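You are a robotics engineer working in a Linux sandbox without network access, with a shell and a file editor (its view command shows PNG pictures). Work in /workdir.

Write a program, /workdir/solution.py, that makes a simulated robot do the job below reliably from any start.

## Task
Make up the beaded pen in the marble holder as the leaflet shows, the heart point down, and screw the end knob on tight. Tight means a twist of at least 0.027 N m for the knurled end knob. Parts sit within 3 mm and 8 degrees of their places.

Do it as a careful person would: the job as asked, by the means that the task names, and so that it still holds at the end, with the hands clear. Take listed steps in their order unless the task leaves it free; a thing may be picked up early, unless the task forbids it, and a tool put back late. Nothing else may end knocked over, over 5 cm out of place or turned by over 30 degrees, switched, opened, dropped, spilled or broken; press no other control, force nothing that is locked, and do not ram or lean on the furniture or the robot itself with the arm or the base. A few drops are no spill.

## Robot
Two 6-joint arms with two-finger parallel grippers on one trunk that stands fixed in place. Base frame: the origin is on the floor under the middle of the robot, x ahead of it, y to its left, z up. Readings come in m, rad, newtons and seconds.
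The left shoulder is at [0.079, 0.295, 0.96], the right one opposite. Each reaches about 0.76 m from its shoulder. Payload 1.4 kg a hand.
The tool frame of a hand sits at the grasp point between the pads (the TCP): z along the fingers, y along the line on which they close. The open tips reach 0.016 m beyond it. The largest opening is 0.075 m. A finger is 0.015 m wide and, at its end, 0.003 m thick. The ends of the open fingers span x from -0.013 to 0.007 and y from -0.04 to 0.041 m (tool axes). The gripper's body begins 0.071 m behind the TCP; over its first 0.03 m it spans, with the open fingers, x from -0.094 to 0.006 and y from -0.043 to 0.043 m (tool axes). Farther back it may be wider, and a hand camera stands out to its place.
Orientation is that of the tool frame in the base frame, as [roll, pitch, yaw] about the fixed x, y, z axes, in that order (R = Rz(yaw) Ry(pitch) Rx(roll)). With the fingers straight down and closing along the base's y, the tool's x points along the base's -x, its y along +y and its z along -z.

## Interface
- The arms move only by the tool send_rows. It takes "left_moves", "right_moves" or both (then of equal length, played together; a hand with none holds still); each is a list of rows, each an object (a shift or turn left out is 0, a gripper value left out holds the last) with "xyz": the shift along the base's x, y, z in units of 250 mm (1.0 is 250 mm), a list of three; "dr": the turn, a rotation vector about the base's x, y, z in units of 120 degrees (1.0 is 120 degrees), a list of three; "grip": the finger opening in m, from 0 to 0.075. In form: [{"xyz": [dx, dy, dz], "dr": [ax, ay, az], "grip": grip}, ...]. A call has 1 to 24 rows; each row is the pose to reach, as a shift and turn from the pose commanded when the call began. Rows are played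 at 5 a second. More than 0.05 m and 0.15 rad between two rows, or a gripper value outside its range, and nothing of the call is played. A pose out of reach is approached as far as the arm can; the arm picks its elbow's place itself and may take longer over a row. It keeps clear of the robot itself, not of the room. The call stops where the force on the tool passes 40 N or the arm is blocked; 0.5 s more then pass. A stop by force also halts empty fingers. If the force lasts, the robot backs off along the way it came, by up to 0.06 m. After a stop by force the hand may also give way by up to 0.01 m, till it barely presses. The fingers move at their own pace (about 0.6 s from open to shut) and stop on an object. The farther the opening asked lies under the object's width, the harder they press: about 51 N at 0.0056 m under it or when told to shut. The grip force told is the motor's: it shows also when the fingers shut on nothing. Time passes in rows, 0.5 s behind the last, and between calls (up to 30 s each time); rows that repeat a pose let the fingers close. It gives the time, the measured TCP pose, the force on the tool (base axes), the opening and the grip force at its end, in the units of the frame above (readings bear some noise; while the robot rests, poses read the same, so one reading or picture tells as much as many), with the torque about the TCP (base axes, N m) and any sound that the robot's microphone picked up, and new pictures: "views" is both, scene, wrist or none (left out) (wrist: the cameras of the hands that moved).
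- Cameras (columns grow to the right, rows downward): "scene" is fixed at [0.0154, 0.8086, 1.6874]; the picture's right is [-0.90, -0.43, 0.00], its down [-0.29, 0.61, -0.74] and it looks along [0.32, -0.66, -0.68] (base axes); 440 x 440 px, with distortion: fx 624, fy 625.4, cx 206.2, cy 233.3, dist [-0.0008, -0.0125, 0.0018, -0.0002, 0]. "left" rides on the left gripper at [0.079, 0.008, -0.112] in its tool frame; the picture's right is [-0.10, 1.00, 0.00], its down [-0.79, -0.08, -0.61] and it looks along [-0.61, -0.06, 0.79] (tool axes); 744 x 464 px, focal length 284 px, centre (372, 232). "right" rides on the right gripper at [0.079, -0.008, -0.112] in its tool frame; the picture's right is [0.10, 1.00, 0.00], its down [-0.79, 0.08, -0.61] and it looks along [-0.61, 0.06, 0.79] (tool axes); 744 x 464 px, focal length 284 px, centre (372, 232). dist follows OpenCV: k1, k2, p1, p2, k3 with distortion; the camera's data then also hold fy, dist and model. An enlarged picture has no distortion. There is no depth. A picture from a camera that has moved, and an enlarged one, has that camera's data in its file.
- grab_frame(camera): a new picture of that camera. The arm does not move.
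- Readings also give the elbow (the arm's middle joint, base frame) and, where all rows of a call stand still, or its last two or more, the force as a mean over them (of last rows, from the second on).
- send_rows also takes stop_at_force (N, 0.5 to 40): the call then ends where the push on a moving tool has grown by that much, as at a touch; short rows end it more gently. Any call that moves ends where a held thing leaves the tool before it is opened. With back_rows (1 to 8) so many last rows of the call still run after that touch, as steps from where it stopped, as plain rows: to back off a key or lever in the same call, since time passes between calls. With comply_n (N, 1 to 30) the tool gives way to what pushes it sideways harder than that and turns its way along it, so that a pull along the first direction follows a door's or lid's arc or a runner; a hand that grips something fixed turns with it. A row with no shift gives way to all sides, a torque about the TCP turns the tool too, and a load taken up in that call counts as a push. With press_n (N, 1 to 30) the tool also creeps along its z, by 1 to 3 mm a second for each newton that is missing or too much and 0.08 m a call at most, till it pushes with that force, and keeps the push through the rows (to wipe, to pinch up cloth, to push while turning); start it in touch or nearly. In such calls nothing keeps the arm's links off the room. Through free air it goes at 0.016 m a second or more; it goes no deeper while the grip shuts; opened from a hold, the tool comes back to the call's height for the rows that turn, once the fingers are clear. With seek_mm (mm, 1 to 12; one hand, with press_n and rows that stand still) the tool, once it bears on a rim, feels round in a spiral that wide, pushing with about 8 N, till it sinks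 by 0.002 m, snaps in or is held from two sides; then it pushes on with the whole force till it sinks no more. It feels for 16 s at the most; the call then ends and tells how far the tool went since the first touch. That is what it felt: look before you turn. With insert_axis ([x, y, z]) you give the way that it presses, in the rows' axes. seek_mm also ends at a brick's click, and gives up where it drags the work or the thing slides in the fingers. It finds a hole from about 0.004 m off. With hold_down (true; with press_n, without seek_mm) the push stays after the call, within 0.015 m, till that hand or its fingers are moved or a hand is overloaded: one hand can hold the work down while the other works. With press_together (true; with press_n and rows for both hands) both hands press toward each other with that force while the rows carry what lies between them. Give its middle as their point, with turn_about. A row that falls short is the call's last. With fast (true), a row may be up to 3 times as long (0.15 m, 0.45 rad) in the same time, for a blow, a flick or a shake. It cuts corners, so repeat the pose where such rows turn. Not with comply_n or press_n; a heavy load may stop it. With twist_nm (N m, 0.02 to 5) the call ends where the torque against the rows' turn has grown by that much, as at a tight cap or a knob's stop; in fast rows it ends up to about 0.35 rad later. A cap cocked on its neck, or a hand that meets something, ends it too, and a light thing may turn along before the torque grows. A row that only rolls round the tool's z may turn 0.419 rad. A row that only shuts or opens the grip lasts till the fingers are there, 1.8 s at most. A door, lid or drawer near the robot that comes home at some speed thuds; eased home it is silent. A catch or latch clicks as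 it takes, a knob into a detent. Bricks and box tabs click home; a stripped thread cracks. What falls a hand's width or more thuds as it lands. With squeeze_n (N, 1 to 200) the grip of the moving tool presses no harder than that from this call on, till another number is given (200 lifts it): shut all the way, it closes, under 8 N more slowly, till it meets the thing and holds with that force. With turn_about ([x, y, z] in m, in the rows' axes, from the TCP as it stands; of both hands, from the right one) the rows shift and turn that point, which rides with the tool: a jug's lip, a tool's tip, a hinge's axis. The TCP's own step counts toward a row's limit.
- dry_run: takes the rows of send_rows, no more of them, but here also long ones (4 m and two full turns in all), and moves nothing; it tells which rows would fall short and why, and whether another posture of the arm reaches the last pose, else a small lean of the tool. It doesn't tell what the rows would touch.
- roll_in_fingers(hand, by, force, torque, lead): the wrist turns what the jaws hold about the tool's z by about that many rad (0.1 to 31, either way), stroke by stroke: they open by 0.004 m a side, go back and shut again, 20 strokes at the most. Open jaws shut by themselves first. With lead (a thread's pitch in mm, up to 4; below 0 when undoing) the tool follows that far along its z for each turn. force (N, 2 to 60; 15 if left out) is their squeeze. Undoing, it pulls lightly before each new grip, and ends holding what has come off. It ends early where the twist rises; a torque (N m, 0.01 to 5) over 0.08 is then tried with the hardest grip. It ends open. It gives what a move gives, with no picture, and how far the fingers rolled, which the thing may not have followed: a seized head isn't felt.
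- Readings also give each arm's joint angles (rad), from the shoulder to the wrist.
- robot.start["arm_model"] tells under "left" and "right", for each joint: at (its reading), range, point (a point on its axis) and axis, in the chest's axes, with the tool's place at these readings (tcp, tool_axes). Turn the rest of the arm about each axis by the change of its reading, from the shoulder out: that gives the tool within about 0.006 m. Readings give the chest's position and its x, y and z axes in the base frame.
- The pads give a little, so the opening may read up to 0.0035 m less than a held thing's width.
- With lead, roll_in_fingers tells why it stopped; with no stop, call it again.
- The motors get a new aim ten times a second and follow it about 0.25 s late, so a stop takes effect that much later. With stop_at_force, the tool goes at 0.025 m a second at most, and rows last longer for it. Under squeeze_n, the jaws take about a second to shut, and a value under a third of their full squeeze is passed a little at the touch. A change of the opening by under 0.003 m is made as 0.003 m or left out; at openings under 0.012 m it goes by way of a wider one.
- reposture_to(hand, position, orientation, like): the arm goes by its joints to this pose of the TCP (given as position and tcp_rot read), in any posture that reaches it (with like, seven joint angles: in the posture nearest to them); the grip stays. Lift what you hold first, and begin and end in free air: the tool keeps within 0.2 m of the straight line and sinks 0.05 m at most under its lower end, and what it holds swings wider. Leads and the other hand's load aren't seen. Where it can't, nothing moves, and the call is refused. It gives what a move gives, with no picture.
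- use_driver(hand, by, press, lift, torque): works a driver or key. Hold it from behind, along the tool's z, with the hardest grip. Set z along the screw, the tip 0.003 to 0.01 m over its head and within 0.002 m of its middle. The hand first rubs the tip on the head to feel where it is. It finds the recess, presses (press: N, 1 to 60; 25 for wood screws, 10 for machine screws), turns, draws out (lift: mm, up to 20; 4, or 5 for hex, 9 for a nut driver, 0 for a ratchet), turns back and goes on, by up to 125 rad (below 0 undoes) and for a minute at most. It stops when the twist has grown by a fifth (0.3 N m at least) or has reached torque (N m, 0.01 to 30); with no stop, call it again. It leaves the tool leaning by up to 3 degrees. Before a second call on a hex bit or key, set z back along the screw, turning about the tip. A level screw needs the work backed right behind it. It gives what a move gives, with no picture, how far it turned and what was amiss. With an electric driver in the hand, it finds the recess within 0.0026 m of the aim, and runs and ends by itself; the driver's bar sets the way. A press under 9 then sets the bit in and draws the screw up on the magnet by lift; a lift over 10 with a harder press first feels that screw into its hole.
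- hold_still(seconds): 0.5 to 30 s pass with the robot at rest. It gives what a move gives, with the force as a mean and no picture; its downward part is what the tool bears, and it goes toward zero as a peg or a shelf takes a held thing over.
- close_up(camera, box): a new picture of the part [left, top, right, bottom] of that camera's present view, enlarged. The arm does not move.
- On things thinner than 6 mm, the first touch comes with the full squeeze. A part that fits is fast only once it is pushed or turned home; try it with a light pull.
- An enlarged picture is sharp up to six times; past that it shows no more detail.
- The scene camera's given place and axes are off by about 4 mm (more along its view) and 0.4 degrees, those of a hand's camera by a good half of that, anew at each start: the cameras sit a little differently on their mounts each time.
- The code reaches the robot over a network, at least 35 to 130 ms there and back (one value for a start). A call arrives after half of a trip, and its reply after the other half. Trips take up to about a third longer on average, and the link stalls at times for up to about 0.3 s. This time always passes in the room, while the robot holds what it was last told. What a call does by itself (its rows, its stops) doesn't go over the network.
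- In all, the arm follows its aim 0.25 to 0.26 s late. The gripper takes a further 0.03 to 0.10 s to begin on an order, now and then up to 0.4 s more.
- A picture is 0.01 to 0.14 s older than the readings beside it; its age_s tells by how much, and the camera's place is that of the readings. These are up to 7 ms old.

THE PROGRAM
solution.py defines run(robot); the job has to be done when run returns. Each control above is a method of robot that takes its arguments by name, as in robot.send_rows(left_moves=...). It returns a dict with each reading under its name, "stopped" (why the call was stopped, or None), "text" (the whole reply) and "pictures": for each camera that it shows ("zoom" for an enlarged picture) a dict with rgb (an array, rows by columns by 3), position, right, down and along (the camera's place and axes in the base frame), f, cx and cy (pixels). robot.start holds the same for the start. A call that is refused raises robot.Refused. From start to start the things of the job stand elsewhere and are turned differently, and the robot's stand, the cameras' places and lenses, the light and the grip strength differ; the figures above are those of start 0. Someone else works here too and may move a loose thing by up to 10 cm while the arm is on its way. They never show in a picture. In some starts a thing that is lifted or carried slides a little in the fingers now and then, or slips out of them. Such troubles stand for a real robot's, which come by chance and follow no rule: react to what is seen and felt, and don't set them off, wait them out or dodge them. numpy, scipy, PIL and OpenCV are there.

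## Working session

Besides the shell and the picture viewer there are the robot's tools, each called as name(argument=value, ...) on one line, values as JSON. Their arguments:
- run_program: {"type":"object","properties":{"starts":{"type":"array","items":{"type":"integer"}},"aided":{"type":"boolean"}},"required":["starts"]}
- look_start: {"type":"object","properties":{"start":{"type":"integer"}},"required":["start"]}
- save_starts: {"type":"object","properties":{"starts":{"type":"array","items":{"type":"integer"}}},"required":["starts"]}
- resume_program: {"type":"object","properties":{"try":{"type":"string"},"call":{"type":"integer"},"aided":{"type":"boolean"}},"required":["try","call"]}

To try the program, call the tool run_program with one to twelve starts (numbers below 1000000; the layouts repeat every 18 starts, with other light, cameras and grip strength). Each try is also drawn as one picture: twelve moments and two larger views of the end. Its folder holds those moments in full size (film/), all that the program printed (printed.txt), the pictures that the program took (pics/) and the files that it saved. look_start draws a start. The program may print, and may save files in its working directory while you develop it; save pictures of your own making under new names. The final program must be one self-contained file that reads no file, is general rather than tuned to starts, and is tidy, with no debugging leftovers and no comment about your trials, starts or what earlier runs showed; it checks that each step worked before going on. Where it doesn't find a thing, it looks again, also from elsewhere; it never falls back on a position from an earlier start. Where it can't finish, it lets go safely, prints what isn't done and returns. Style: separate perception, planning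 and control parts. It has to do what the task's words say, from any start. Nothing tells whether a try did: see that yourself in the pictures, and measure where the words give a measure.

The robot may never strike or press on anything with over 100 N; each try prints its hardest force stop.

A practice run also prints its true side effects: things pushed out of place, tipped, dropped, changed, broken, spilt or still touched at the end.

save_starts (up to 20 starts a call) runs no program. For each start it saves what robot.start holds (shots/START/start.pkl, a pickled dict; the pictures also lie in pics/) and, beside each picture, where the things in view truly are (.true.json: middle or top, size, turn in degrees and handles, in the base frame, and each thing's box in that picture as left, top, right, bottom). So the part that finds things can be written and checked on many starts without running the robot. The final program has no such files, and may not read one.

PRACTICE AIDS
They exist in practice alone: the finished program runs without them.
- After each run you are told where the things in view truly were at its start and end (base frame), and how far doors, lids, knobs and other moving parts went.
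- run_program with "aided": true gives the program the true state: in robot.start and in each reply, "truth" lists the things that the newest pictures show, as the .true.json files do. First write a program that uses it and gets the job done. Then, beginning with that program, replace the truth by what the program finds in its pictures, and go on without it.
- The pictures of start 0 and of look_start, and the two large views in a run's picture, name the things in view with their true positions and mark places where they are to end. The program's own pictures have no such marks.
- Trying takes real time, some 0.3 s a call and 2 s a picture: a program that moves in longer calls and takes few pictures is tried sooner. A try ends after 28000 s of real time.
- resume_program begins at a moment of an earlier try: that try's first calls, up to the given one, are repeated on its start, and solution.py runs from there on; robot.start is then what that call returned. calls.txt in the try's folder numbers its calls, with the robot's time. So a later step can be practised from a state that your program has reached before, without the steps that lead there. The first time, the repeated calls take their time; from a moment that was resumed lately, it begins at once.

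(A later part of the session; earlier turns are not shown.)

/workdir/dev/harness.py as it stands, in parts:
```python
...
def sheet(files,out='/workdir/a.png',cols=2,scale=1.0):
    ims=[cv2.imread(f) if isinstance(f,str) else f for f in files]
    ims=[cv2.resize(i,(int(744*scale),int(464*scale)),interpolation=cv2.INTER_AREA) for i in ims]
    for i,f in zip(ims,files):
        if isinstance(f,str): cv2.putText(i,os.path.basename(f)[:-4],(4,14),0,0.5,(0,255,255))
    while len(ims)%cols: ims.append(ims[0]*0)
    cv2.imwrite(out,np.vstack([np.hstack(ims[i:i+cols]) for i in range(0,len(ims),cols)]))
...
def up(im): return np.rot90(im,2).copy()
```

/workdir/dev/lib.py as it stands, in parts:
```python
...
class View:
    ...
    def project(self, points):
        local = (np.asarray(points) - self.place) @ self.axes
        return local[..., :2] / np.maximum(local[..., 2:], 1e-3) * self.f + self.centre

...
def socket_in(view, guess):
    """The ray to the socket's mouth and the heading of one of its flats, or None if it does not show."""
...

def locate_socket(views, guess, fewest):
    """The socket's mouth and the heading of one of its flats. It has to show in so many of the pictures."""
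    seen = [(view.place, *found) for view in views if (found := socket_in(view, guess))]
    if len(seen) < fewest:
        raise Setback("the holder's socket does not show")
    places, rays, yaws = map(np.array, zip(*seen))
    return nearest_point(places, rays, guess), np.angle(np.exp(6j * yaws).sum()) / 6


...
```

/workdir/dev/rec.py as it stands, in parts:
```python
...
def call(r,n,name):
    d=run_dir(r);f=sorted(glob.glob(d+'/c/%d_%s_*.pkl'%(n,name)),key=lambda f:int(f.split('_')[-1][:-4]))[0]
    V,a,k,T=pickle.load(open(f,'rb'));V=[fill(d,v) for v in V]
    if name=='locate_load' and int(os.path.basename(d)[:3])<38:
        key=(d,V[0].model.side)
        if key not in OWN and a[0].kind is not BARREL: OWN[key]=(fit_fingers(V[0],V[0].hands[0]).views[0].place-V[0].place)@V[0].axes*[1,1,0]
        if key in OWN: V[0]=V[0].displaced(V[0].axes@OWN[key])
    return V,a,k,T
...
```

```bash
cd /workdir && cat src/32_survey.py src/55_crew.py
```

```text
# =============================================================================
# Perception: what stands where on the table
# =============================================================================

CELL = 0.002
GRID = np.stack(np.meshgrid(np.arange(0.16, 0.80, CELL), np.arange(-0.46, 0.56, CELL), indexing="ij"), -1)
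TABLE_HEIGHTS = np.arange(0.70, 0.785, 0.007)


def cell_of(points):
    """Index of the grid's cell at each place."""
    cells = np.round((points[..., :2] - GRID[0, 0]) / CELL).astype(int).clip(0, np.array(GRID.shape[:2]) - 1)
    return cells[..., 0], cells[..., 1]


def uncovered(view, solids=()):
    """Mask of the picture without what the hands, their loads and the given point sets cover."""
    mask = np.ones(view.size[::-1], np.uint8)
    hands = [p + piece @ R.T for p, R, opening in view.hands for piece in hand_pieces(opening)]
    loads = [(part.points[:, None] + box_points(0.012, 0.012, -0.006, 0.006)).reshape(-1, 3) for part in view.loads]
    for points in hands + loads + list(solids):
        points = points[view.depth(points) > 0.005]
        if len(points) > 2:
            corners = np.round(view.project(points)).clip(-4000, 4000).astype(np.int32)
            cv2.fillConvexPoly(mask, cv2.convexHull(corners), 0)
    return cv2.erode(mask, np.ones((7, 7))).astype(np.float32)


def overhead(view, image, z):
    """An image of the view, laid out on the grid as if all it shows lay at height z."""
    to_world = np.column_stack([[0, CELL, 0], [CELL, 0, 0], np.r_[GRID[0, 0], z] - view.place])
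    lens = np.array([[view.f, 0, view.centre[0] - 0.5], [0, view.f, view.centre[1] - 0.5], [0, 0, 1]])
    return cv2.warpPerspective(image, lens @ view.axes.T @ to_world, GRID.shape[1::-1],
                               flags=cv2.INTER_LINEAR | cv2.WARP_INVERSE_MAP)


class Mosaic:
    """Many views laid over each other on a level plane: only what lies at its height comes out sharp."""

    def __init__(self, views, solids=()):
        self.views = views
        self.masks = [uncovered(view, solids) * (view.ray(np.dstack(np.indices(view.size[::-1])[::-1]))[..., 2] < -0.1)
                      for view in views]

    def layers(self, images, z):
        for view, image, mask in zip(self.views, images, self.masks):
            yield overhead(view, image, z), overhead(view, mask, z)

    def mean(self, images, z):
        total, count = 0.0, 0.5
        for values, weights in self.layers(images, z):
            total, count = total + values * weights, count + weights
        return total / count

    def median(self, images, z):
        """Not a number where fewer than two views see the place."""
        stack = np.sort([np.where(weights > 0.9, values, np.inf) for values, weights in self.layers(images, z)], 0)
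        count = np.isfinite(stack).sum(0)
        return np.where(count > 1, np.take_along_axis(stack, np.maximum(count - 1, 0)[None] // 2, 0)[0], np.nan)

    def colour(self, name, z):
        return self.mean([likeness(view, name) for view in self.views], z)


def blur(image, metres):
    return cv2.GaussianBlur(image, None, metres / CELL)


def peaks(responses, heights, least, apart=0.012):
    """Places where a stack of grid images has its local maxima, strongest first, as (strength, point)."""
    responses = np.array(responses)
    best = responses.max(0)
    cells = np.argwhere((best == ndimage.maximum_filter(best, int(2 * apart / CELL))) & (best > least))
    found = [(float(best[i, j]), np.r_[GRID[i, j], heights[responses[:, i, j].argmax()]]) for i, j in cells]
    return sorted(found, key=lambda peak: -peak[0])


def balance_white(mosaic):
    """Take the table, which fills most of what lies under the hands, as grey."""
    for model in {view.model for view in mosaic.views}:
        samples = []
        for view, mask in zip(mosaic.views, mosaic.masks):
            if view.model is model:
                rows, columns = np.nonzero(mask[::8, ::8])
                places = view.at_height(8 * np.column_stack([columns, rows]), TABLE_HEIGHTS.mean())
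                central = (np.abs(places[:, 0] - 0.47) < 0.11) & (np.abs(places[:, 1] - 0.05) < 0.25)
                samples.append(chroma(cv2.blur(view.rgb, (5, 5))[::8, ::8][rows, columns][central]))
        samples = np.vstack(samples)
        model.white = np.median(samples, 0)
        for radius in (0.12, 0.06, 0.04):
            model.white = np.median(samples[norm(samples - model.white) < radius], 0)
    for view in mosaic.views:
        view.update()


def find_blobs(mosaic, colour, heights, least=0.07):
    """Bead-sized spots of a colour."""
    layers = [mosaic.colour(colour, z) for z in heights]
    return peaks([blur(layer, 0.004) - blur(layer, 0.011) for layer in layers], heights, least)


def find_sockets(mosaic, heights):
    """Small dark spots in the middle of an even, pale disc."""
    images = [np.log(view.rgb.mean(2, dtype=np.float32) + 10) for view in mosaic.views]
    images = [image - np.median(image) for image in images]
    radii = CELL * norm(np.dstack(np.indices((31, 31))) - 15.0)
    ring = ((radii > 0.011) & (radii < 0.030)).astype(np.float32)
    ring /= ring.sum()
    responses = []
    for z in heights:
        layer = mosaic.mean(images, z)
        around = cv2.filter2D(layer, -1, ring)
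        uneven = np.sqrt(np.maximum(cv2.filter2D(layer ** 2, -1, ring) - around ** 2, 0))
        responses.append(around - blur(layer, 0.002) - 2 * uneven + 0.5 * np.minimum(around, 0))
    return peaks(responses, heights, 0.05, apart=0.04)


def find_pink_bars(mosaic, heights):
    """Places and headings of pink bars as long as the barrel's body, most likely first."""
    angles = np.radians(np.arange(0, 180, 10))
    offsets = CELL * (np.dstack(np.indices((51, 51))) - 25.0)
    best, turned = [], []
    for z in heights:
        layer, responses = mosaic.colour("pink", z), []
        for angle in angles:
            along, across = (np.abs(offsets @ level(a)[:2]) for a in (angle, angle + np.pi / 2))
            bar = (along < 0.035) & (across < 0.005)
            around = (along < 0.048) & (across < 0.016) & ~((along < 0.036) & (across < 0.008))
            kernel = bar / bar.sum() - 1.5 * around / around.sum()
            responses.append(cv2.filter2D(layer, -1, kernel.astype(np.float32)))
        best.append(np.max(responses, 0))
        turned.append(angles[np.argmax(responses, 0)])
    return [(strength, point, turned[np.argmin(np.abs(heights - point[2]))][cell_of(point)])
            for strength, point in peaks(best, heights, 0.12, apart=0.04)]


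def find_leaflets(cloud):
    """The leaning planes on which most of the high features lie."""
    points = cloud[(cloud[:, 2] > TABLE_HEIGHTS[-1]) & (norm(cloud[:, :2]) < 1.1)]
    random, walls = np.random.default_rng(0), []
    while len(points) >= 25 and len(walls) < 3:
        a, b, c = points[random.integers(len(points), size=(3, 1500))]
        normals = unit(np.cross(b - a, c - a))
        normals *= -np.sign(np.sum(normals[:, :2] * a[:, :2], 1, keepdims=True))
        near = np.abs(points @ normals.T - np.sum(normals * a, 1)) < 0.003
        votes = near.sum(0) * (normals[:, 2] > 0.15) * (normals[:, 2] < 0.6)
        if votes.max() < 25:
            break
        inliers = points[near[:, votes.argmax()]]
        middle = inliers.mean(0)
        normal = np.linalg.svd(inliers - middle, full_matrices=False)[2][2]
        normal *= np.sign(normal[2])
        along = unit(np.cross(normal, UP))
        low, high = np.percentile((inliers - middle) @ along, [1, 99])
        if high - low > 0.08 and np.ptp(inliers[:, 2]) > 0.05:
            walls.append(Wall(middle + (low + high) / 2 * along, normal, (high - low) / 2 + 0.05))
        points = points[np.abs((points - middle) @ normal) > 0.012]
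    return walls


def patches(mask, least_area):
    """A mask for each connected patch of a mask."""
    labels, count = ndimage.label(mask)
    sizes = np.bincount(labels.ravel())[1:] * CELL ** 2
    return [labels == k + 1 for k in range(count) if sizes[k] > least_area]


def footprint(points):
    """The smallest rectangle round level points: middle, heading of its long side, and size."""
    middle, size, angle = cv2.minAreaRect((points[:, :2] * 1000).astype(np.float32))
    return np.array(middle) / 1000, np.radians(angle + 90 * (size[1] > size[0])), np.sort(size)[::-1] / 1000


def without_specks(mask, metres):
    cells = int(metres / CELL) | 1
    return cv2.morphologyEx(mask.astype(np.uint8), cv2.MORPH_OPEN,
                            cv2.getStructuringElement(cv2.MORPH_ELLIPSE, (cells, cells))) > 0


def map_table(mosaic, table, walls):
    """Mask of the bare table on the grid, and blocks for the wooden and the tall things on it."""
    tints = np.array([chroma(cv2.blur(view.rgb, (3, 3))) - view.model.white for view in mosaic.views], np.float32)
    brightness = [view.rgb.max(2).astype(np.float32) for view in mosaic.views]

    def tint_at(z):
        """The two chroma layers, and where they are seen and show the table's grey."""
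        layers = [mosaic.median(np.ascontiguousarray(tints[..., k]), z) for k in (0, 1)]
        smooth = [blur(np.nan_to_num(layer), 0.002) for layer in layers]
        return *smooth, np.isfinite(layers[0]), (np.hypot(*smooth) < 0.055) & (mosaic.median(brightness, z) < 235)

    warm, yellow, seen, grey = tint_at(table + 0.005)
    cells = np.dstack([GRID, np.full(GRID.shape[:2], table)])
    before_walls = np.all([seen] + [wall.gap(cells) > 0 for wall in walls], 0)
    bare = without_specks(before_walls & grey, 0.010)
    labels, _ = ndimage.label(bare)
    bare = labels == np.bincount(labels[bare]).argmax()
    on_table = np.zeros(bare.shape, np.uint8)
    cv2.fillConvexPoly(on_table, cv2.convexHull(np.argwhere(bare)[:, ::-1].astype(np.int32)), 1)
    on_table = (cv2.erode(on_table, np.ones((5, 5))) > 0) & before_walls
    wood = on_table & (yellow > 0.2) & (warm > 0.1)
    blocks = []
    for patch in patches(without_specks(wood, 0.006), 0.0006):
        blocks += wooden_blocks(mosaic.views, GRID[patch], table)
    pale = on_table & ~bare & ~ndimage.binary_dilation(wood, iterations=3)
    pale &= ~without_specks(tint_at(table + 0.022)[3], 0.010)       # less the table that its height hides
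    light = np.nan_to_num(mosaic.median(brightness, table + 0.005) * before_walls).astype(np.uint8)
    lighter = light > 1.05 * cv2.medianBlur(light, 101)
    for patch in patches(without_specks(pale, 0.040), 0.003):
        rim = ndimage.binary_dilation(patch, iterations=10) & ~ndimage.binary_dilation(patch, iterations=5)
        beyond_edge = np.mean(on_table[rim] | ~before_walls[rim]) < 0.75
        tinted_shadow = np.sum(lighter & patch) * CELL ** 2 < 0.002
        if not (beyond_edge or tinted_shadow):
            blocks += pale_blocks(mosaic, GRID[patch], table)
    return bare, blocks


def pale_blocks(mosaic, points, table):
    """The pieces of the tape dispenser if the patch has its size and its blade, else a block that would hold it."""
    middle, yaw, size = footprint(points)
    if np.abs(size - DISPENSER_SIDE).max() < 0.014:
        pink = ndimage.maximum_filter(mosaic.colour("pink", table + 0.024), 7)
        turns = spin(yaw + np.arange(4) * np.pi / 2)
        blades = [np.mean(pink[cell_of(middle + (DISPENSER_BLADE @ R.T)[:, :2])]) for R in turns]
        if max(blades) > 0.1 + 2 * sorted(blades)[-2]:
            R = turns[np.argmax(blades)]
            return [Block(middle + (corners @ R.T)[:, :2], margin, table + top) for corners, margin, top in DISPENSER]
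    corners = box_points(*np.maximum(size, DISPENSER_SIDE - 0.014), 0, 0)[:4] @ spin(yaw).T
    return [Block(middle + corners[:, :2], 0.009, table + DISPENSER_HEIGHT)]


def wooden_blocks(views, points, table):
    """The bead board with its pegs if the patch has that shape, else a block as high as the pen rest."""
    middle, yaw, size = footprint(points)
    if size[1] > 0.08:
        fit = fit_outline((("wood", BOARD),), views[::2], np.r_[middle, table], spin(yaw),
                          spread_about(np.eye(3), [0.01, 0.01, 0.002], [0.002, 0.002, 0.05]), slack=0.002)
        if fit.support > 0.4:
            slab, pegs = (fit.p + shape @ fit.R.T for shape in (BOARD[4:], BOARD_PEGS))
            return [Block(slab, 0.0, slab[:, 2].mean())] + [Block(peg, 0.0025, peg[2]) for peg in pegs]
    corners = box_points(*size, 0, 0)[:4] @ spin(yaw).T
    return [Block(middle + corners[:, :2], 0.0, table + REST_HEIGHT)]


def clear_of(walls, found, by):
    return [item for item in found if all(wall.gap(item[1]) > by for wall in walls)]


def guess_table_height(mosaic, walls):
    """From where the coloured beads come out sharp; some may lie on the board."""
    feet = []
    for kind in (PURPLE, GREEN, HEART):
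        blobs = clear_of(walls, find_blobs(mosaic, kind.colour, TABLE_HEIGHTS + kind.height / 2), 0.0)
        feet += [point[2] - kind.height / 2 for _, point in blobs[:1]]
    return float(np.median(feet)) if feet else float(TABLE_HEIGHTS.mean())


def find_holder(mosaic, table, walls, with_pen):
    """The socket's mouth, found by the pink barrel in it or else as a dark spot; and whether the pen is in."""
    if with_pen:
        posts = clear_of(walls, find_blobs(mosaic, "pink", table + HOLDER_HEIGHT + np.array([0.015, 0.03]), 0.25), 0.03)
        if posts:
            return np.r_[posts[0][1][:2], table + HOLDER_HEIGHT], True
    sockets = clear_of(walls, find_sockets(mosaic, table + HOLDER_HEIGHT + np.arange(-0.012, 0.009, 0.004)), 0.035)
    if not sockets:
        raise Setback("the marble holder is not to be seen")
    return sockets[0][1], False


def find_moved_holder(views, scene):
    """The socket's mouth, if it shows clearly near where it was."""
    sockets = find_sockets(Mosaic(views), scene.holder[2:]) if len(views) > 2 else []
    for strength, point in clear_of(scene.walls, sockets, 0.035):
        if strength > 0.25 and norm(point - scene.holder) < 0.12:
            return point
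    raise Setback("the marble holder is not to be seen")


def sight_parts(mosaic, scene):
    """Where the loose parts seem to lie, the likeliest of each colour first."""
    heights = scene.table + np.arange(0.002, 0.024, 0.005)
    tall = [block for block in scene.blocks if block.top > scene.table + REST_HEIGHT + 0.01]

    def on_table(found):
        found = clear_of(scene.walls, found, 0.0)
        return [item for item in found if norm((item[1] - scene.holder)[:2]) > HOLDER_RADIUS]

    parts = []
    if not scene.pen:
        bars = on_table(find_pink_bars(mosaic, heights[1::3]))
        bars.sort(key=lambda bar: 0.4 * any(block.aside(bar[1]) < 0.01 for block in tall) - bar[0])
        parts += [Part(BARREL, point, spin(yaw) @ rot(ON_SIDE)) for _, point, yaw in bars[:2]]
    for kind, most in ((PURPLE, 2), (GREEN, 2), (HEART, 2), (KNOB, 6)):
        blobs = on_table(find_blobs(mosaic, kind.colour, heights, 0.12))[:most]
        parts += [Part(kind, point) for strength, point in blobs if strength > 0.45 * blobs[0][0]]
    return parts


def read_scene(views, walls, table=None, with_pen=False):
    """What the survey pictures show. The table's height is worked out unless it is given."""
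    mosaic = Mosaic(views)
    if table is None:
        balance_white(mosaic)
    holder, with_pen = find_holder(mosaic, table or guess_table_height(mosaic, walls), walls, with_pen)
    scene = Scene(table or holder[2] - HOLDER_HEIGHT, walls, holder=holder)
    solids = [holder + HOLDER]
    if with_pen:
        scene.pen = standing_pen(holder)
        solids.append(holder + turned_solid([(16, 0), (16, 140)]))
    mosaic = Mosaic(views, solids)
    scene.bare, scene.blocks = map_table(mosaic, scene.table, walls)
    scene.parts = sight_parts(mosaic, scene)
    return scene
class Crew:
    """Both arms, as they move and look about among the things on the table."""

    ABOVE_ALL = 0.86        # a floor to keep to while the table is unknown
    ABOVE_PEN = 0.985       # the lowest survey height once the pen may stand anywhere

    def __init__(self, robot):
        self.arms = left, right = Arm(robot, "left"), Arm(robot, "right")
        left.partner, right.partner = right, left
        self.scene = self.walls = None
        self.surveys = 0
        self.random = np.random.default_rng(0)

    @property
    def planners(self):
        return [arm.planner for arm in self.arms]

    def things(self):
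        known = self.scene.obstacles() + [ground(self.scene.table)] if self.scene else [ground(self.ABOVE_ALL)]
        return known + SURROUNDINGS

    def obstacles(self, arm):
        other = arm.partner
        return self.things() + [other.planner.as_obstacle(other.joints, other.opening, other.load)]

    def try_travel(self, arm, goal):
        """Bring an arm to a posture, round all that is in the way. Tells whether there was a route."""
        route = arm.planner.route(arm.joints, goal, self.obstacles(arm), arm.opening, arm.load)
        for joints in route or ():
            arm.swing_to(joints)
        return route is not None

    def travel(self, arm, p, R):
        goal, reached = arm.model.joints_for(p, R)
        if not (reached and self.try_travel(arm, goal)):
            arm.planner.shunned.append(goal)
            raise Setback(f"the {arm.side} arm finds no way to its work")

    def park(self, arm):
        if np.abs(arm.joints - arm.planner.parked).max() > 0.05 and not self.try_travel(arm, arm.planner.parked):
            raise Setback(f"the {arm.side} arm finds no way back")

    def rise(self, arm):
        """Lift a hand straight up till it and its load are clear of everything, or as far as it reaches."""
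        p, R = arm.pose
        heights = np.arange(0.0, 0.17, 0.01)
        joints, reached = arm.model.joints_for(p + heights[:, None] * UP, R, arm.joints)
        reached &= joints[:, ELBOW] > LEAST_BEND
        done = (arm.planner.gap(joints, self.things(), arm.opening, arm.load) > 0.01) | ~np.r_[reached[1:], False]
        if not done[0]:
            arm.shift(heights[done.argmax()] * UP, step=0.012, free=False)

    def withdraw(self):
        """Take both hands out of the work, the nearer to its parking place first."""
        for arm in self.arms:
            if not arm.load and arm.opening < 0.02:
                arm.open(arm.opening + 0.010)
            self.rise(arm)
        for arm in sorted(self.arms, key=lambda arm: norm(arm.joints - arm.planner.parked)):
            self.park(arm)

    def survey(self, with_pen):
        """Map the table afresh; the first pictures also calibrate the arms. Later surveys look from other places."""
        views, self.surveys = [], self.surveys + 1
        for arm in self.arms:
            if not arm.load:
                arm.open(FULL_OPENING)
            stray, fingers = self.random.uniform(-1, 1) * (self.surveys > 1), []
            for joints in arm.planner.survey_postures(self.ABOVE_PEN if with_pen else 0.0, stray):
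                if self.try_travel(arm, joints):
                    views.append(arm.look())
                    if self.walls is None and len(fingers) < 5:
                        fingers.append(arm.zoom(arm.pose[0] + fingertips(arm.opening) @ arm.pose[1].T, 0.012))
            if fingers:
                mend_mount(arm.model, fingers)
            self.park(arm)
        if self.walls is None:
            self.calibrate(views)
        earlier = self.scene
        self.scene = read_scene(views, self.walls, earlier and earlier.table, with_pen)
        self.scene.soundings = earlier.soundings if earlier else []

    def seek_holder(self, arm):
        """Find the holder anew with one arm's camera, while the other arm waits where it is."""
        views = [arm.look() for joints in arm.planner.survey_postures(0.0, 0.0) if self.try_travel(arm, joints)]
        self.scene.holder = find_moved_holder(views, self.scene)

    def calibrate(self, views):
        matches = match_features(views)
        if len(matches) < 8 or calibrate([arm.model for arm in self.arms], views, matches) > 1.0:
            raise Setback("the pictures do not fit together")
        self.walls = find_leaflets(triangulate_features(views, matches))
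        for arm in self.arms:
            arm.planner = Planner(arm.model)

    def inspect(self, points, margin, subject=None):
        """Enlarged pictures of a place from two sides, by one arm."""
        target = np.mean(np.atleast_2d(points), 0)
        screens = self.scene.obstacles(without=self.scene.parts + [subject])
        for arm in sorted(self.arms, key=lambda arm: norm(arm.planner.base - target) + 0.2 * bool(arm.load)):
            self.park(arm.partner)
            views = []
            while len(views) < 2:
                options = arm.planner.viewpoints(target, arm.joints, [view.place for view in views],
                                                 self.obstacles(arm), screens, arm.opening, arm.load)
                if self.surveys > 1:
                    options = list(self.random.permutation(options[:10]))
                if not any(self.try_travel(arm, joints) for joints in options[:6]):
                    break
                views.append(arm.zoom(points, margin))
            else:
                return views
        raise Setback("no camera can get a close look")

    def watch_posts(self, worker, target, lowest):
        """Set the idle hand's camera to watch from the side, at one place after another.

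        lowest is the deepest pose that the worker will take.
        """
        watcher = worker.partner
        sweep = np.array([worker.joints, worker.model.joints_for(*lowest, worker.joints)[0]])
        busy = worker.planner.as_obstacle(sweep, worker.opening, worker.load)
        screens = self.scene.obstacles(without=self.scene.parts + [self.scene.pen])
        view = View(worker.model, sweep.mean(0), worker.opening)
        options = watcher.planner.watchpoints(target, worker.load.part(view.tcp, view.tool), view, watcher.joints,
                                              self.things() + [busy], screens)
        return (joints for joints in options[:5] if self.try_travel(watcher, joints))
```

```bash
cd /workdir && cat dev/wrap_inject.py dev/rec.py dev/lg.sh; for s in 225 231 233; do echo == $s; W=190 dev/lg.sh 052_start$s | grep -B12 -A3 SETBACK | head -40; done
```

```text
import sys
sys.path.insert(0,'/workdir/dev')
import devrun, lib, numpy as np
def run(robot):
    rng=np.random.default_rng(int(1e5*abs(robot.start['left_position'][0]+robot.start['right_position'][1])))
    todo={'shift':1}
    kinds=[lib.PURPLE,lib.SPACER,lib.HEART,lib.GREEN,lib.KNOB]
    a,b=rng.permutation(5)[:2]
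    todo[kinds[a]]=1;todo[kinds[b]]=2
    d0=lib.Job.deliver
    def deliver(j,w):
        if w.load.kind is lib.BARREL and todo['shift']:
            todo['shift']=0
            for _ in range(50):
                p=j.scene.holder+rng.uniform(0.05,0.08)*lib.level(rng.uniform(0,6.3))
                if min(x.gap(p[None]).min() for x in j.scene.walls)>0.039 and min(x.gap(p[None]+0.045*x.normal*-1).min() for x in j.scene.walls)>0.02 and p[0]>0.3: break
            devrun.log('INJECT holder shift',devrun.mm(p-j.scene.holder));j.scene.holder=p
        return d0(j,w)
    lib.Job.deliver=deliver
    l0=lib.Job.line_up
    def line_up(j,w,turn):
        r=l0(j,w,turn)
        k=w.load.kind
        if todo.get(k):
            todo[k]-=1
            if k is not lib.KNOB and rng.random()<0.5: w.dip(r+0.008)
            raise lib.Setback('INJECTED '+k.name)
        return r
    lib.Job.line_up=line_up
    devrun.go(robot,setbacks=8)
from devrun import *
import glob
def run_dir(r): return '/workdir/runs/%03d_start%s'%(int(r.split('.')[0]),r.split('.')[1]) if '.' in str(r) else glob.glob('/workdir/runs/%03d_*'%int(r))[0]
def fill(d,v):
    for dd in [d]+sorted(glob.glob('/workdir/runs/*_'+d.split('_')[-1]),reverse=True):
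        f=dd+'/v/%d.png'%v.n
        if os.path.exists(f) and dd<=d: v.rgb=cv2.imread(f)[...,::-1].copy();return v
def view(r,n):
    d=run_dir(r);v,T=pickle.load(open(d+'/v/%d.pkl'%n,'rb'));return fill(d,v),T
def call(r,n,name):
    d=run_dir(r);f=sorted(glob.glob(d+'/c/%d_%s_*.pkl'%(n,name)),key=lambda f:int(f.split('_')[-1][:-4]))[0]
    V,a,k,T=pickle.load(open(f,'rb'));V=[fill(d,v) for v in V]
    if name=='locate_load' and int(os.path.basename(d)[:3])<38:
        key=(d,V[0].model.side)
        if key not in OWN and a[0].kind is not BARREL: OWN[key]=(fit_fingers(V[0],V[0].hands[0]).views[0].place-V[0].place)@V[0].axes*[1,1,0]
        if key in OWN: V[0]=V[0].displaced(V[0].axes@OWN[key])
    return V,a,k,T
OWN={}
def calls(r,name):
    return sorted({int(os.path.basename(f).split('_')[0]) for f in glob.glob(run_dir(r)+'/c/*_%s_*.pkl'%name)})
def over(v,items,like=None):
    im=None
    for pieces,p,R in items: im=draw(v,pieces,p,R,im=im,like=like)
    if im is None: im=v.rgb[...,::-1].copy()
    im=up(im);cv2.putText(im,str(v.n),(4,14),0,0.5,(0,255,255));return im
if __name__=='__main__':
    r=sys.argv[1];ims=[]
    for a in sys.argv[2:]:
        n,name=(a.split(':')+['view'])[:2];n=int(n)
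        if name=='view': ims.append(over(view(r,n)[0],[]));continue
        if name=='load':
            V,a,k,T=call(r,n,'locate_load');p,V=locate_load(V,*a);ims+=[over(v,[(p.kind.pieces,p.p,p.R)]) for v in V]
        if name=='pen':
            V,a,k,T=call(r,n,'locate_pen');p,V=locate_pen(V,*a,**k);ims+=[over(v,[(pen_pieces(a[1]),p.p,p.R)]) for v in V]
        if name in('id','re'):
            V,a,k,T=call(r,n,'identify' if name=='id' else 'relocate');p=(identify if name=='id' else relocate)(V,*a) or a[0];ims+=[over(v,[(p.kind.pieces,p.p,p.R)]) for v in (V if name=='id' else V[-1:])]
    sheet(ims,scale=float(os.environ.get('S',1)),cols=int(os.environ.get('C',2)))
#!/bin/bash
# lg.sh RUNDIR [from] [to]  short log
awk -v a=${2:-0} -v b=${3:-99999} -F'[][]' '{n=$2+0; if(n>=a&&n<=b) print}' /workdir/runs/$1/log.txt | grep -v "^\[[0-9]*\]  \+\(pen\|socket\|load\)" | cut -c1-${W:-170}
== 225
[24] mount left [(([0.6, 0. , 4.9]), 0.96), (([ 0.6, -0. , 4.9]), 0.97), (([0.6, 0. , 4.9]), 0.97), (([-0.6, 0.6, 0.4]), 0.56), (([0.5, 0.1, 4.6]), 0.8)]
[48] mount right [(([-6.7, -7.4, -0.9]), 0.22), (([-1.5, -1.4, -0.5]), 0.51), (([-1.1, -1.1, -2. ]), 0.5), (([ 1.8, -1.2, -1.2]), 0.5), (([ 2.2, -1.3, 0.5]), 0.5)]
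[50] calib 0.19
[50] scene table 731.0 holder [506. 72. 775.] pen False walls 1 blocks 11 [('pen', 316, 168, 753), ('pen', 514, 240, 753), ('pur', 572, 74, 738), ('gre', 444, 0, 738), ('hea', 488, -84, 743)
[59] identify [57, 59] purple bead [572. 74. 738.] -> purple bead [568.6 72.3 737.3] axlying 111/10 yaw111 T-off [-4.4 4.3 -9.7] yaw -142 tilt 97 [1, 1]
[64] identify [62, 64] green bead [444.  0. 738.] -> green bead [442.3 -0.6 740.1] ax[0. 0.] yaw0 T-off [-3.7 3.4 -6.9] yaw 1 tilt 0 [1, 1]
[64] PICK purple bead l yaw  4 tilt 15 lean -9 hold-26 w16 o28 gz13.8 c1.83
[70]  relocate [57, 59, 70] None None [1, 1, 0.18]
[80] SETBACK the left arm did not get through: stopped in row 2 (left hand): the held thing left the tool; the commanded pose is now the measured one
[82]  pinch 13.0 5.9 at [567.4 75.1 747.8]
[83] picked opening 13.0
[83] PUT DOWN [402.4 84.1 752.7]
[92] ---- step 0 real 174s cpu 34s
[96] identify [94, 96] pen barrel [316. 168. 753.] -> pen barrel [332.9 143.6 757.6] axlying -48/0 yaw-48 T-off [-4.1 3.6 -3.4] yaw 130 tilt 90 [0.82, 0.7]
[96] PICK pen barrel l yaw -48 tilt-29 lean 0 hold 59 w11.5 o24 gz-5.5 c0.49
[99]  relocate [94, 96, 99] [-0.8 0.  0.6] pen barrel [332.1 143.7 758.2] axlying -49/0 yaw136 T-off [-4.9 3.7 -2.8] yaw 130 tilt 90 [0.81, 0.61, 0.8]
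[106]  shut 25 11.0 at [314.3 163.3 767.1]
[107] picked opening 11.0
[107] ---- step 0 real 192s cpu 36s
[107] INJECT holder shift [44.9 41.7 0. ]
[113]  => across, along [ 7.3 29.2]
[113]  watcher dist 287.4 elev 12.0 az diff 106.5 worker yaw -38.9
[117]  => across, along [1. 8.5]
[120]  => across, along [ 3.2 -27.6]
[124] SETBACK the pen is not where it stood
[161] scene table 731.0 holder [506. 72. 775.] pen False walls 1 blocks 11 [('pen', 520, 140, 738), ('pen', 686, -196, 753), ('pur', 400, 86, 743), ('gre', 442, 0, 743), ('hea', 492, -80, 73
[171] identify [169, 171] purple bead [400. 86. 743.] -> purple bead [400.  84.2 740.6] axlying 132/6 yaw132 T-off [-3.  4.2 -6.4] yaw 27 tilt 97 [1, 1]
[176] identify [173, 176] green bead [442.  0. 743.] -> green bead [441.9 -0.5 740.7] ax[0. 0.] yaw0 T-off [-4.1 3.5 -6.3] yaw 1 tilt 0 [1, 1]
--
[185] identify [183, 185] end knob [432. 64. 738.] -> gold spacer [431.1 64.2 737.4] ax[0. 0.] yaw0 T-off [-3.9 4.2 -6.6] yaw -128 tilt 0 [0.94, 0.98]
[189] identify [187, 189] end knob [496. 170. 738.] -> None [0.3, 0.49]
[189] ---- step 0 real 302s cpu 59s
[193] identify [191, 193] pen barrel [520. 140. 738.] -> pen barrel [500.8 163.3 737.6] axlying 128/0 yaw128 T-off [-4.2 4.3 -8.4] yaw -143 tilt 90 [0.51, 0.74]
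[193] PICK pen barrel l yaw -51 tilt 29 lean 0 hold-59 w11.5 o24 gz9.3 c0.50
[197]  relocate [191, 193, 197] [-0.3 -0.1 -0. ] pen barrel [500.4 163.2 737.6] axlying 127/0 yaw149 T-off [-4.6 4.2 -8.4] yaw -143 tilt 90 [0.51, 0.8, 0.89]
[203]  shut 25 10.2 at [503.3 159.3 751. ]
[204] picked opening 10.2
[204] PUT DOWN [363.9 103. 751.6]
[215] identify [213, 215] pen barrel [382. 119.8 740.9] -> pen barrel [357.2 101.8 740. ] axlying -142/0 yaw-52 T-off [-4.8 2.8 -5. ] yaw -142 tilt 90 [0.9, 0.59]
[215] PICK pen barrel l yaw-142 tilt-30 lean 0 hold 59 w10 o16 gz-2.5 c0.96
== 231
[24] mount left [(([ 0.6, -0.5, -2.1]), 1), (([ 0.5, -0.5, -1.9]), 0.92), (([ 0.6, -0.4, -2.1]), 0.97), (([ 0.6, -0.4, -2.1]), 1), (([ 0.6, -0.4, -2.1]), 1)]
[48] mount right [(([ 0.9, -1. , -3.8]), 1), (([ 0.9, -0.9, -3.8]), 0.85), (([ 0.9, -0.8, -3.9]), 1), (([ 0.9, -0.8, -3.9]), 0.97), (([ 0.9, -0.9, -3.8]), 1)]
[50] calib 0.24
[50] scene table 735.0 holder [568. 212. 779.] pen False walls 1 blocks 12 [('pen', 450, 204, 757), ('pen', 448, -280, 757), ('pur', 514, 40, 742), ('gre', 390, -240, 747), ('hea', 506, 90, 
[54] ---- step 0 real 132s cpu 25s
[58] identify [56, 58] pen barrel [450. 204. 757.] -> pen barrel [445.9 169.7 757.7] axlying -96/0 yaw-96 T-off [ 1.9 -1.3 -3.3] yaw 84 tilt 90 [0.72, 0.82]
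[58] PICK pen barrel l yaw -96 tilt-24 lean 0 hold 65 w11.5 o24 gz-3.1 c0.57
[64]  relocate [56, 58, 64] [-1.9 0.5 1.2] pen barrel [444. 170.2 758.8] axlying -95/0 yaw88 T-off [-0. -0.8 -2.2] yaw 84 tilt 90 [0.73, 0.75, 0.77]
[72]  shut 25 11.2 at [446.6 196.9 766.5]
[73] picked opening 11.2
[73] ---- step 0 real 150s cpu 28s
[73] INJECT holder shift [-57.6 27.  0. ]
[80] SETBACK the holder's socket does not show
[83] SETBACK the holder's socket does not show
[86] SETBACK the holder's socket does not show
[89]  => across, along [ 3.9 23.5]
[89]  watcher dist 328.9 elev 11.3 az diff 65.5 worker yaw 9.7
[93]  => across, along [2.4 8.5]
[96]  => across, along [0.1 9.2]
[99]  => across, along [ 3.8 -29.4]
[103] SETBACK the pen is not where it stood
[138] scene table 735.0 holder [564. 210. 783.] pen False walls 1 blocks 12 [('pen', 478, 266, 742), ('pen', 448, -280, 757), ('pur', 512, 40, 747), ('gre', 390, -240, 747), ('hea', 506, 90,
[147] identify [145, 147] heart bead [488. 244. 747.] -> None [0.45, 0.24]
[147] ---- step 0 real 247s cpu 45s
[152] identify [149, 152] pen barrel [478. 266. 742.] -> pen barrel [495.4 240.5 745. ] axlying -54/0 yaw-54 T-off [ 1.4 -0.5 -1. ] yaw -144 tilt 90 [0.59, 0.51]
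[152] PICK pen barrel l yaw -54 tilt 40 lean 0 hold129 w11.5 o24 gz33.7 c0.24
[156]  relocate [149, 152, 156] [-0.1 -0.4 -0.5] pen barrel [495.2 240.1 744.4] axlying -54/0 yaw144 T-off [ 1.2 -0.9 -1.6] yaw -144 tilt 90 [0.51, 0.55, 0.59]
[161]  shut 25 10.5 at [473.7 269.3 756.9]
[162] picked opening 10.2
[162] PUT DOWN [389.6 78.3 754.6]
[172] identify [170, 172] pen barrel [393.7 83.5 746.3] -> pen barrel [414.7 101.9 743.4] axlying 34/0 yaw124 T-off [ 0.7 -1.1 -1.6] yaw 27 tilt 90 [0.62, 0.96]
[172] PICK pen barrel l yaw 34 tilt-19 lean 0 hold 70 w10 o22 gz2.4 c0.61
[176]  relocate [170, 172, 176] None None [0.42, 0.95, 0.37]
[176] SETBACK the pen barrel is not where it lay
[206] scene table 735.0 holder [564. 210. 783.] pen False walls 1 blocks 12 [('pen', 392, 88, 742), ('pen', 162, -380, 742), ('pur', 510, 40, 747), ('gre', 390, -240, 747), ('hea', 506, 90, 
[210] ---- step 0 real 324s cpu 59s
[214] identify [212, 214] pen barrel [392. 88. 742.] -> pen barrel [414.9 102.5 743.6] axlying 35/0 yaw35 T-off [ 0.9 -0.5 -1.4] yaw 27 tilt 90 [0.67, 0.8]
--
[220]  relocate [212, 214, 220] [-0.8 0.7 0.6] pen barrel [414.1 103.1 744.2] axlying 35/0 yaw-149 T-off [ 0.1 0.1 -0.8] yaw 27 tilt 90 [0.7, 0.84, 0.53]
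[224]  shut 25 10.9 at [391.4 87.7 757.4]
== 233
[24] mount left [(([-1.1, -1.1, 3.1]), 0.98), (([-1.1, -1.1, 3.2]), 0.91), (([-1.1, -1. , 3.1]), 0.98), (([-1.1, -1. , 3.2]), 0.94), (([-1.1, -1.1, 3.2]), 0.98)]
[48] mount right [(([2. , 0.3, 4.3]), 0.94), (([2. , 0.2, 4.3]), 0.94), (([2. , 0.1, 4.4]), 0.89), (([0.9, 0.5, 0.3]), 0.58), (([2. , 0.2, 4.2]), 0.91)]
[50] calib 0.34
[50] scene table 735.0 holder [292. 190. 779.] pen False walls 1 blocks 11 [('pen', 388, 224, 757), ('pen', 330, -282, 757), ('pur', 458, 78, 742), ('gre', 356, 34, 742), ('hea', 278, 100, 7
[54] SETBACK the holder's socket does not show
[88] scene table 735.0 holder [316. 236. 779.] pen False walls 1 blocks 11 [('pen', 388, 226, 757), ('pen', 228, -398, 742), ('pur', 458, 78, 742), ('gre', 356, 34, 742), ('hea', 282, 100, 7
[96] identify [94, 96] end knob [380. 188. 757.] -> None [0.3, 0.52]
[96] ---- step 0 real 181s cpu 36s
[100] identify [98, 100] pen barrel [388. 226. 757.] -> pen barrel [379.9 195.9 757. ] axlying -101/0 yaw-101 T-off [-14.1 -2.1 -4. ] yaw 79 tilt 90 [0.88, 0.5]
[100] PICK pen barrel l yaw-101 tilt-24 lean 0 hold 65 w11.5 o18 gz-3.1 c2.25
[105]  relocate [98, 100, 105] [ 0.2 0.1 -0.1] pen barrel [380.1 195.9 756.9] axlying -101/0 yaw-155 T-off [-13.9 -2.1 -4.1] yaw 79 tilt 90 [0.77, 0.6, 0.74]
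[111]  shut 25 11.0 at [384.6 222.1 765.9]
[112] picked opening 11.0
[112] ---- step 0 real 201s cpu 40s
[112] INJECT holder shift [ 27.4 -54.5  0. ]
[119]  => across, along [ 6.3 33.8]
[119]  watcher dist 286.4 elev 12.9 az diff 134.9 worker yaw -63.9
[123]  => across, along [ 7.6 10.1]
[127]  => across, along [ 1.2 11.1]
[130]  => across, along [ 1. -25.4]
[134] SETBACK the pen is not where it stood
[179] scene table 735.0 holder [316. 238. 779.] pen False walls 1 blocks 11 [('pen', 388, 140, 757), ('pen', 330, -282, 757), ('pur', 458, 78, 742), ('gre', 356, 34, 742), ('hea', 282, 100, 
[183] ---- step 0 real 289s cpu 55s
[187] identify [185, 187] pen barrel [388. 140. 757.] -> None [0.66, 0.09]
[192] identify [190, 192] pen barrel [ 330. -282. 757.] -> None [0.33, 0.18]
[192] SETBACK the pen barrel is not to be seen
[229] scene table 735.0 holder [316. 236. 779.] pen False walls 1 blocks 11 [('pen', 388, 140, 757), ('pen', 330, -282, 757), ('pur', 458, 78, 742), ('gre', 356, 34, 742), ('hea', 282, 100, 
[234] ---- step 0 real 354s cpu 68s
[239] identify [236, 239] pen barrel [388. 140. 757.] -> None [0.24, 0.06]
[245] identify [243, 245] pen barrel [ 330. -282. 757.] -> None [0.19, 0.17]
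[245] SETBACK the pen barrel is not to be seen
[279] scene table 735.0 holder [316. 238. 779.] pen False walls 1 blocks 11 [('pen', 388, 140, 757), ('pen', 518, 112, 757), ('pur', 458, 78, 742), ('gre', 356, 36, 742), ('hea', 282, 100, 7
[284] ---- step 0 real 418s cpu 81s
[288] identify [286, 288] pen barrel [388. 140. 757.] -> None [0.61, 0.09]
[293] identify [291, 293] pen barrel [518. 112. 757.] -> None [0.07, 0.04]
[293] SETBACK the pen barrel is not to be seen
[330] scene table 735.0 holder [316. 238. 779.] pen False walls 1 blocks 11 [('pen', 388, 138, 757), ('pen', 518, 108, 757), ('pur', 458, 78, 742), ('gre', 356, 36, 742), ('hea', 282, 100, 7
[334] ---- step 0 real 480s cpu 94s
[338] identify [336, 338] pen barrel [388. 138. 757.] -> None [0.65, 0.11]
[343] identify [340, 343] pen barrel [518. 108. 757.] -> None [0.05, 0.03]
```

```bash
cd /workdir && export OMP_NUM_THREADS=1 && cat > dev/so1.py <<'EOF'
from rec import *
import lib
ims=[]
for r,ns in (('52.225',[113,117]),('52.231',[89,93]),('52.233',[119,123])):
    for n in ns:
        V,a,k,T=call(r,n,'locate_socket')
        g=a[0]
        for v in V:
            f=socket_in(v,g)
            im=v.rgb[...,::-1].copy()
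            px=v.project(g);cv2.drawMarker(im,tuple(int(x) for x in px),(0,255,0),cv2.MARKER_CROSS,20,1)
            if f is not None:
                q=v.project(v.place+0.2*f[0]);cv2.circle(im,tuple(int(x) for x in q),12,(0,0,255),2)
            im=up(im);cv2.putText(im,'%s %d'%(r,v.n),(4,14),0,0.5,(0,255,255));ims.append(im)
sheet(ims,scale=0.5,cols=4)
EOF
cd dev && PYTHONPATH=.:$PYTHONPATH python3 so1.py; cat devrun.py | head -120
```

```text
"""dev wrapper: logs, saved views, checkpoints"""
from harness import *
import traceback
np.set_printoptions(precision=1,suppress=True,linewidth=200)
LOG=[None];T0=time.time()
def log(*a):
    if LOG[0] is None: LOG[0]=open('log.txt','w')
    print('[%d]'%COUNT[0],*[__import__('re').sub(r'array|np.float64|\.0(?=\D)','',str(round(x,2) if isinstance(x,float) else x)).replace('  ',' ') for x in a],file=LOG[0],flush=True)
def mm(v): return np.round(np.asarray(v,float)*1000,1)
def dg(v): return np.round(np.degrees(v),1)
def keep(v):
    w=copy.copy(v);w.rgb=None;w.cache={};v.n=w.n=COUNT[0]
    os.makedirs('v',exist_ok=True);pickle.dump((w,dict(TRUTH)),open('v/%d.pkl'%COUNT[0],'wb'))
    cv2.imwrite('v/%d.png'%COUNT[0],v.rgb[...,::-1],[cv2.IMWRITE_PNG_COMPRESSION,1])
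def wrap_fn(owner,name,after=None,before=None):
    f=getattr(owner,name)
    @functools.wraps(f)
    def g(*a,**k):
        if before: before(*a,**k)
        r=f(*a,**k)
        if after: after(r,*a,**k)
        return r
    setattr(owner,name,g)
KN={'purple bead':PURPLE,'gold spacer':SPACER,'heart bead':HEART,'green bead':GREEN,'knurled end knob':KNOB,'pen barrel':BARREL}
NK={v.name:k for k,v in KN.items()}
def truth_of(kind,p):
    ts=TRUTH.get(NK[kind.name])
    if not ts: return ''
    t=min(ts,key=lambda t:norm(np.array(t['centre'])-p))
    return 'T-off %s yaw %s tilt %s'%(mm(p-np.array(t['centre'])),t['yaw'],t['tilt'])
def pd(p): return 'None' if p is None else '%s %s ax%s yaw%d %s'%(p.kind.name,mm(p.p),dg(p.axis[:2]) if p.axis[2]>0.9 else 'lying %d/%d'%(dg(heading(p.axis)),dg(np.arcsin(p.axis[2]))),dg(heading(p.R[:,0])),truth_of(p.kind,p.p))
def gd(g):
    R=g.load.picked_with;u=g.load.turn[:,2]
    return '%s yaw%4d tilt%3d lean%3d hold%3d w%4.1f o%2d gz%.1f c%.2f'%(g.planner.model.side[0],np.degrees(heading(np.cross(R[:,1],UP))),np.degrees(np.arctan2(-R[2,0],-R[2,2])),np.degrees(np.arcsin(R[2,1])),np.degrees(np.arctan2(-u[0],-u[2])),g.load.width*1000,g.opening*1000,g.load.offset[2]*1000,g.cost)
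FITS=[];CALLS=[]
def ns(views): return [getattr(v,'n',None) for v in views]
def record(name):
    def b(views,*a,**k):
        FITS.clear();os.makedirs('c',exist_ok=True)
        vs=[]
        for v in views: w=copy.copy(v);w.rgb=None;w.cache={};vs.append(w)
        pickle.dump((vs,a,k,dict(TRUTH)),open('c/%d_%s_%d.pkl'%(COUNT[0],name,len(CALLS)),'wb'));CALLS.append(name)
    return b
def sup(): return np.round(max(FITS,key=lambda f:f.support).supports,2).tolist() if FITS else None
def kind_reduce(k): return (getattr,(sys.modules['lib'].KINDS_,k.name))
class _K: pass
def _kind(name): return [k for k in KN.values() if k.name==name][0]
Kind.__reduce__=lambda k:(_kind,(k.name,))
SENDS=[]
def install():
    def bs(a,aims,grip=(),**o): a._b=(a.motors.copy(),a.joints.copy(),a.aim.copy(),a.lag.state.copy())
    wrap_fn(Arm,'send',lambda r,a,aims,grip=None,**o:SENDS.append((COUNT[0],a.side,*a._b,np.array(aims),a.motors.copy(),a.joints.copy(),grip,o,getattr(a,'_path',None))) or setattr(a,'_path',None),bs)
    wrap_fn(Arm,'follow',None,lambda a,path,free=True,**o:setattr(a,'_path',(np.array(path),free)))
    wrap_fn(Arm,'zoom',lambda v,*a,**k:keep(v));wrap_fn(Arm,'look',lambda v,*a,**k:keep(v))
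    wrap_fn(lib,'fit_outline',lambda f,*a,**k:FITS.append(f))
    wrap_fn(lib,'calibrate',lambda r,*a:log('calib %.2f'%r))
    wrap_fn(lib,'read_scene',lambda s,*a:log('scene table',mm(s.table),'holder',mm(s.holder),'pen',bool(s.pen),'walls',len(s.walls),'blocks',len(s.blocks),[(p.kind.name[:3],*mm(p.p).astype(int).tolist()) for p in s.parts]),record('read_scene'))
    wrap_fn(lib,'identify',lambda p,V,s:log('identify',ns(V),s.kind.name,mm(s.p),'->',pd(p),sup()),record('identify'))
    wrap_fn(lib,'relocate',lambda p,V,s:log(' relocate',ns(V),p and mm(p.p-s.p),pd(p),sup()),record('relocate'))
    wrap_fn(lib,'locate_socket',lambda r,V,g,**k:log(' socket',ns(V),r and (mm(r[0]),mm(r[0]-g),dg(r[1])),[(t['centre'],t['yaw']) for t in TRUTH.get('marble pen holder',[])]),record('locate_socket'))
    wrap_fn(lib,'locate_load',lambda r,V,l,*a:log('  load',ns(V),'off',mm((r[0].p-V[0].tcp)@V[0].tool),pd(r[0]),'F%.2f'%FITS[0].support,np.round([f for f in FITS if f.p is r[0].p][0].supports,2).tolist(),len(FITS),mm(r[1][1].place-V[1].place)),record('locate_load'))
    wrap_fn(lib,'locate_pen',lambda r,V,*a,**k:log('  pen',ns(V),pd(r[0]),sup()),record('locate_pen'))
    wrap_fn(lib,'height_on_pen',lambda r,V,pen,K,e:log('  height',K.name,r and mm(r),'expected',mm(e),sup()),record('height_on_pen'))
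    wrap_fn(Job,'pick',lambda a,j,g,p:log('picked opening',mm(a.opening)),lambda j,g,p:log('PICK',p.kind.name,gd(g)))
    wrap_fn(Arm,'shut',lambda r,a,s:log('  shut',s,mm(a.opening),'at',mm(a.pose[0])))
    wrap_fn(Arm,'pinch',lambda r,a,s:log('  pinch',mm(a.opening),a.grip_force,'at',mm(a.pose[0])))
    wrap_fn(lib,'mend_mount',None,lambda m,V:log('mount',m.side,[(mm((f.views[0].place-v.place)@v.axes),round(f.support,2)) for v in V for f in [fit_fingers(v,v.hands[0])]]))
    wrap_fn(Job,'put_down',None,lambda j,a,pose=None:log('PUT DOWN',pose and mm(pose[0])))
    wrap_fn(Arm,'landing',lambda r,a,p,t:log('  landing miss',mm(r[0]),'wrist',mm((r[1]-a.joints)[WRIST])))
    wrap_fn(Arm,'dip',lambda r,a,by:log('  dip',mm(by),'went',mm(a.model.pose(a._b[1])[0][2]-a.pose[0][2]),mm(a.motors-a._b[0])))
    wrap_fn(Job,'measure',lambda r,j,w,**k:log(' => across, along',mm(r)))
    wrap_fn(Job,'post_watcher',lambda r,c,w,t,l:log(' watcher dist',mm(norm(w.partner.view().place-t)),'elev',90-dg(angle_between(w.partner.view().place-t,UP)),'az diff',dg(wrap(heading(w.partner.view().place-t)-heading(w.view().place-t))),'worker yaw',dg(heading(np.cross(w.pose[1][:,1],UP)))))
    wrap_fn(Screwing,'stroke',lambda r,s,R,sq,**k:log(' stroke',sq,k,r,'yaw',dg(heading(np.cross(s.arm.pose[1][:,1],UP))),[(n[:5],t['yaw'],t['centre'][2]) for n in ('marble pen holder','pen barrel','knurled end knob') for t in TRUTH.get(n,[])]))
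    wrap_fn(Screwing,'plan',lambda r,s:log('SCREW',s.arm.side,dg(heading(np.cross(s.first[:,1],UP))),dg(heading(np.cross(s.last[:,1],UP))),'tilt',dg(np.arccos(-s.first[2,2]))))
    def cp(j,*a):
        log('---- step',j.placed,'real %ds'%(time.time()-T0),'cpu %ds'%time.process_time())
        for V in j.views.values():
            for v in V: v.cache={}
        pickle.dump((j,dict(TRUTH),COUNT[0]),open('cp%d.pkl'%COUNT[0],'wb'))
    wrap_fn(Job,'fetch',None,cp);wrap_fn(Job,'deliver',None,cp)
    wrap_fn(Screwing,'run',None,lambda s:cp(JOB[0]))
    f=Setback.__init__
    def init(e,*a): f(e,*a);log('SETBACK',*a)
    Setback.__init__=init
JOB=[None]
def go(robot,resume=None,setbacks=3):
    lib.MOST_SETBACKS=setbacks
    install();r=attach(robot)
    try:
        if resume:
            j=JOB[0]=restore(resume);j.screwing=getattr(j,'screwing',None) or Screwing(j.crew)
            def once(o,n):
                f=getattr(o,n)
                def g(*a): setattr(o,n,f)
                setattr(o,n,g)
            once(Crew,'withdraw');once(Job,'take_stock')
        else: j=JOB[0]=Job(r)
        j.run()
    except Exception:
        log(traceback.format_exc());print(traceback.format_exc()[-1500:])
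    pickle.dump(SENDS,open('sends.pkl','wb'))
    log('END real %ds'%(time.time()-T0),'cpu %ds'%time.process_time())
```

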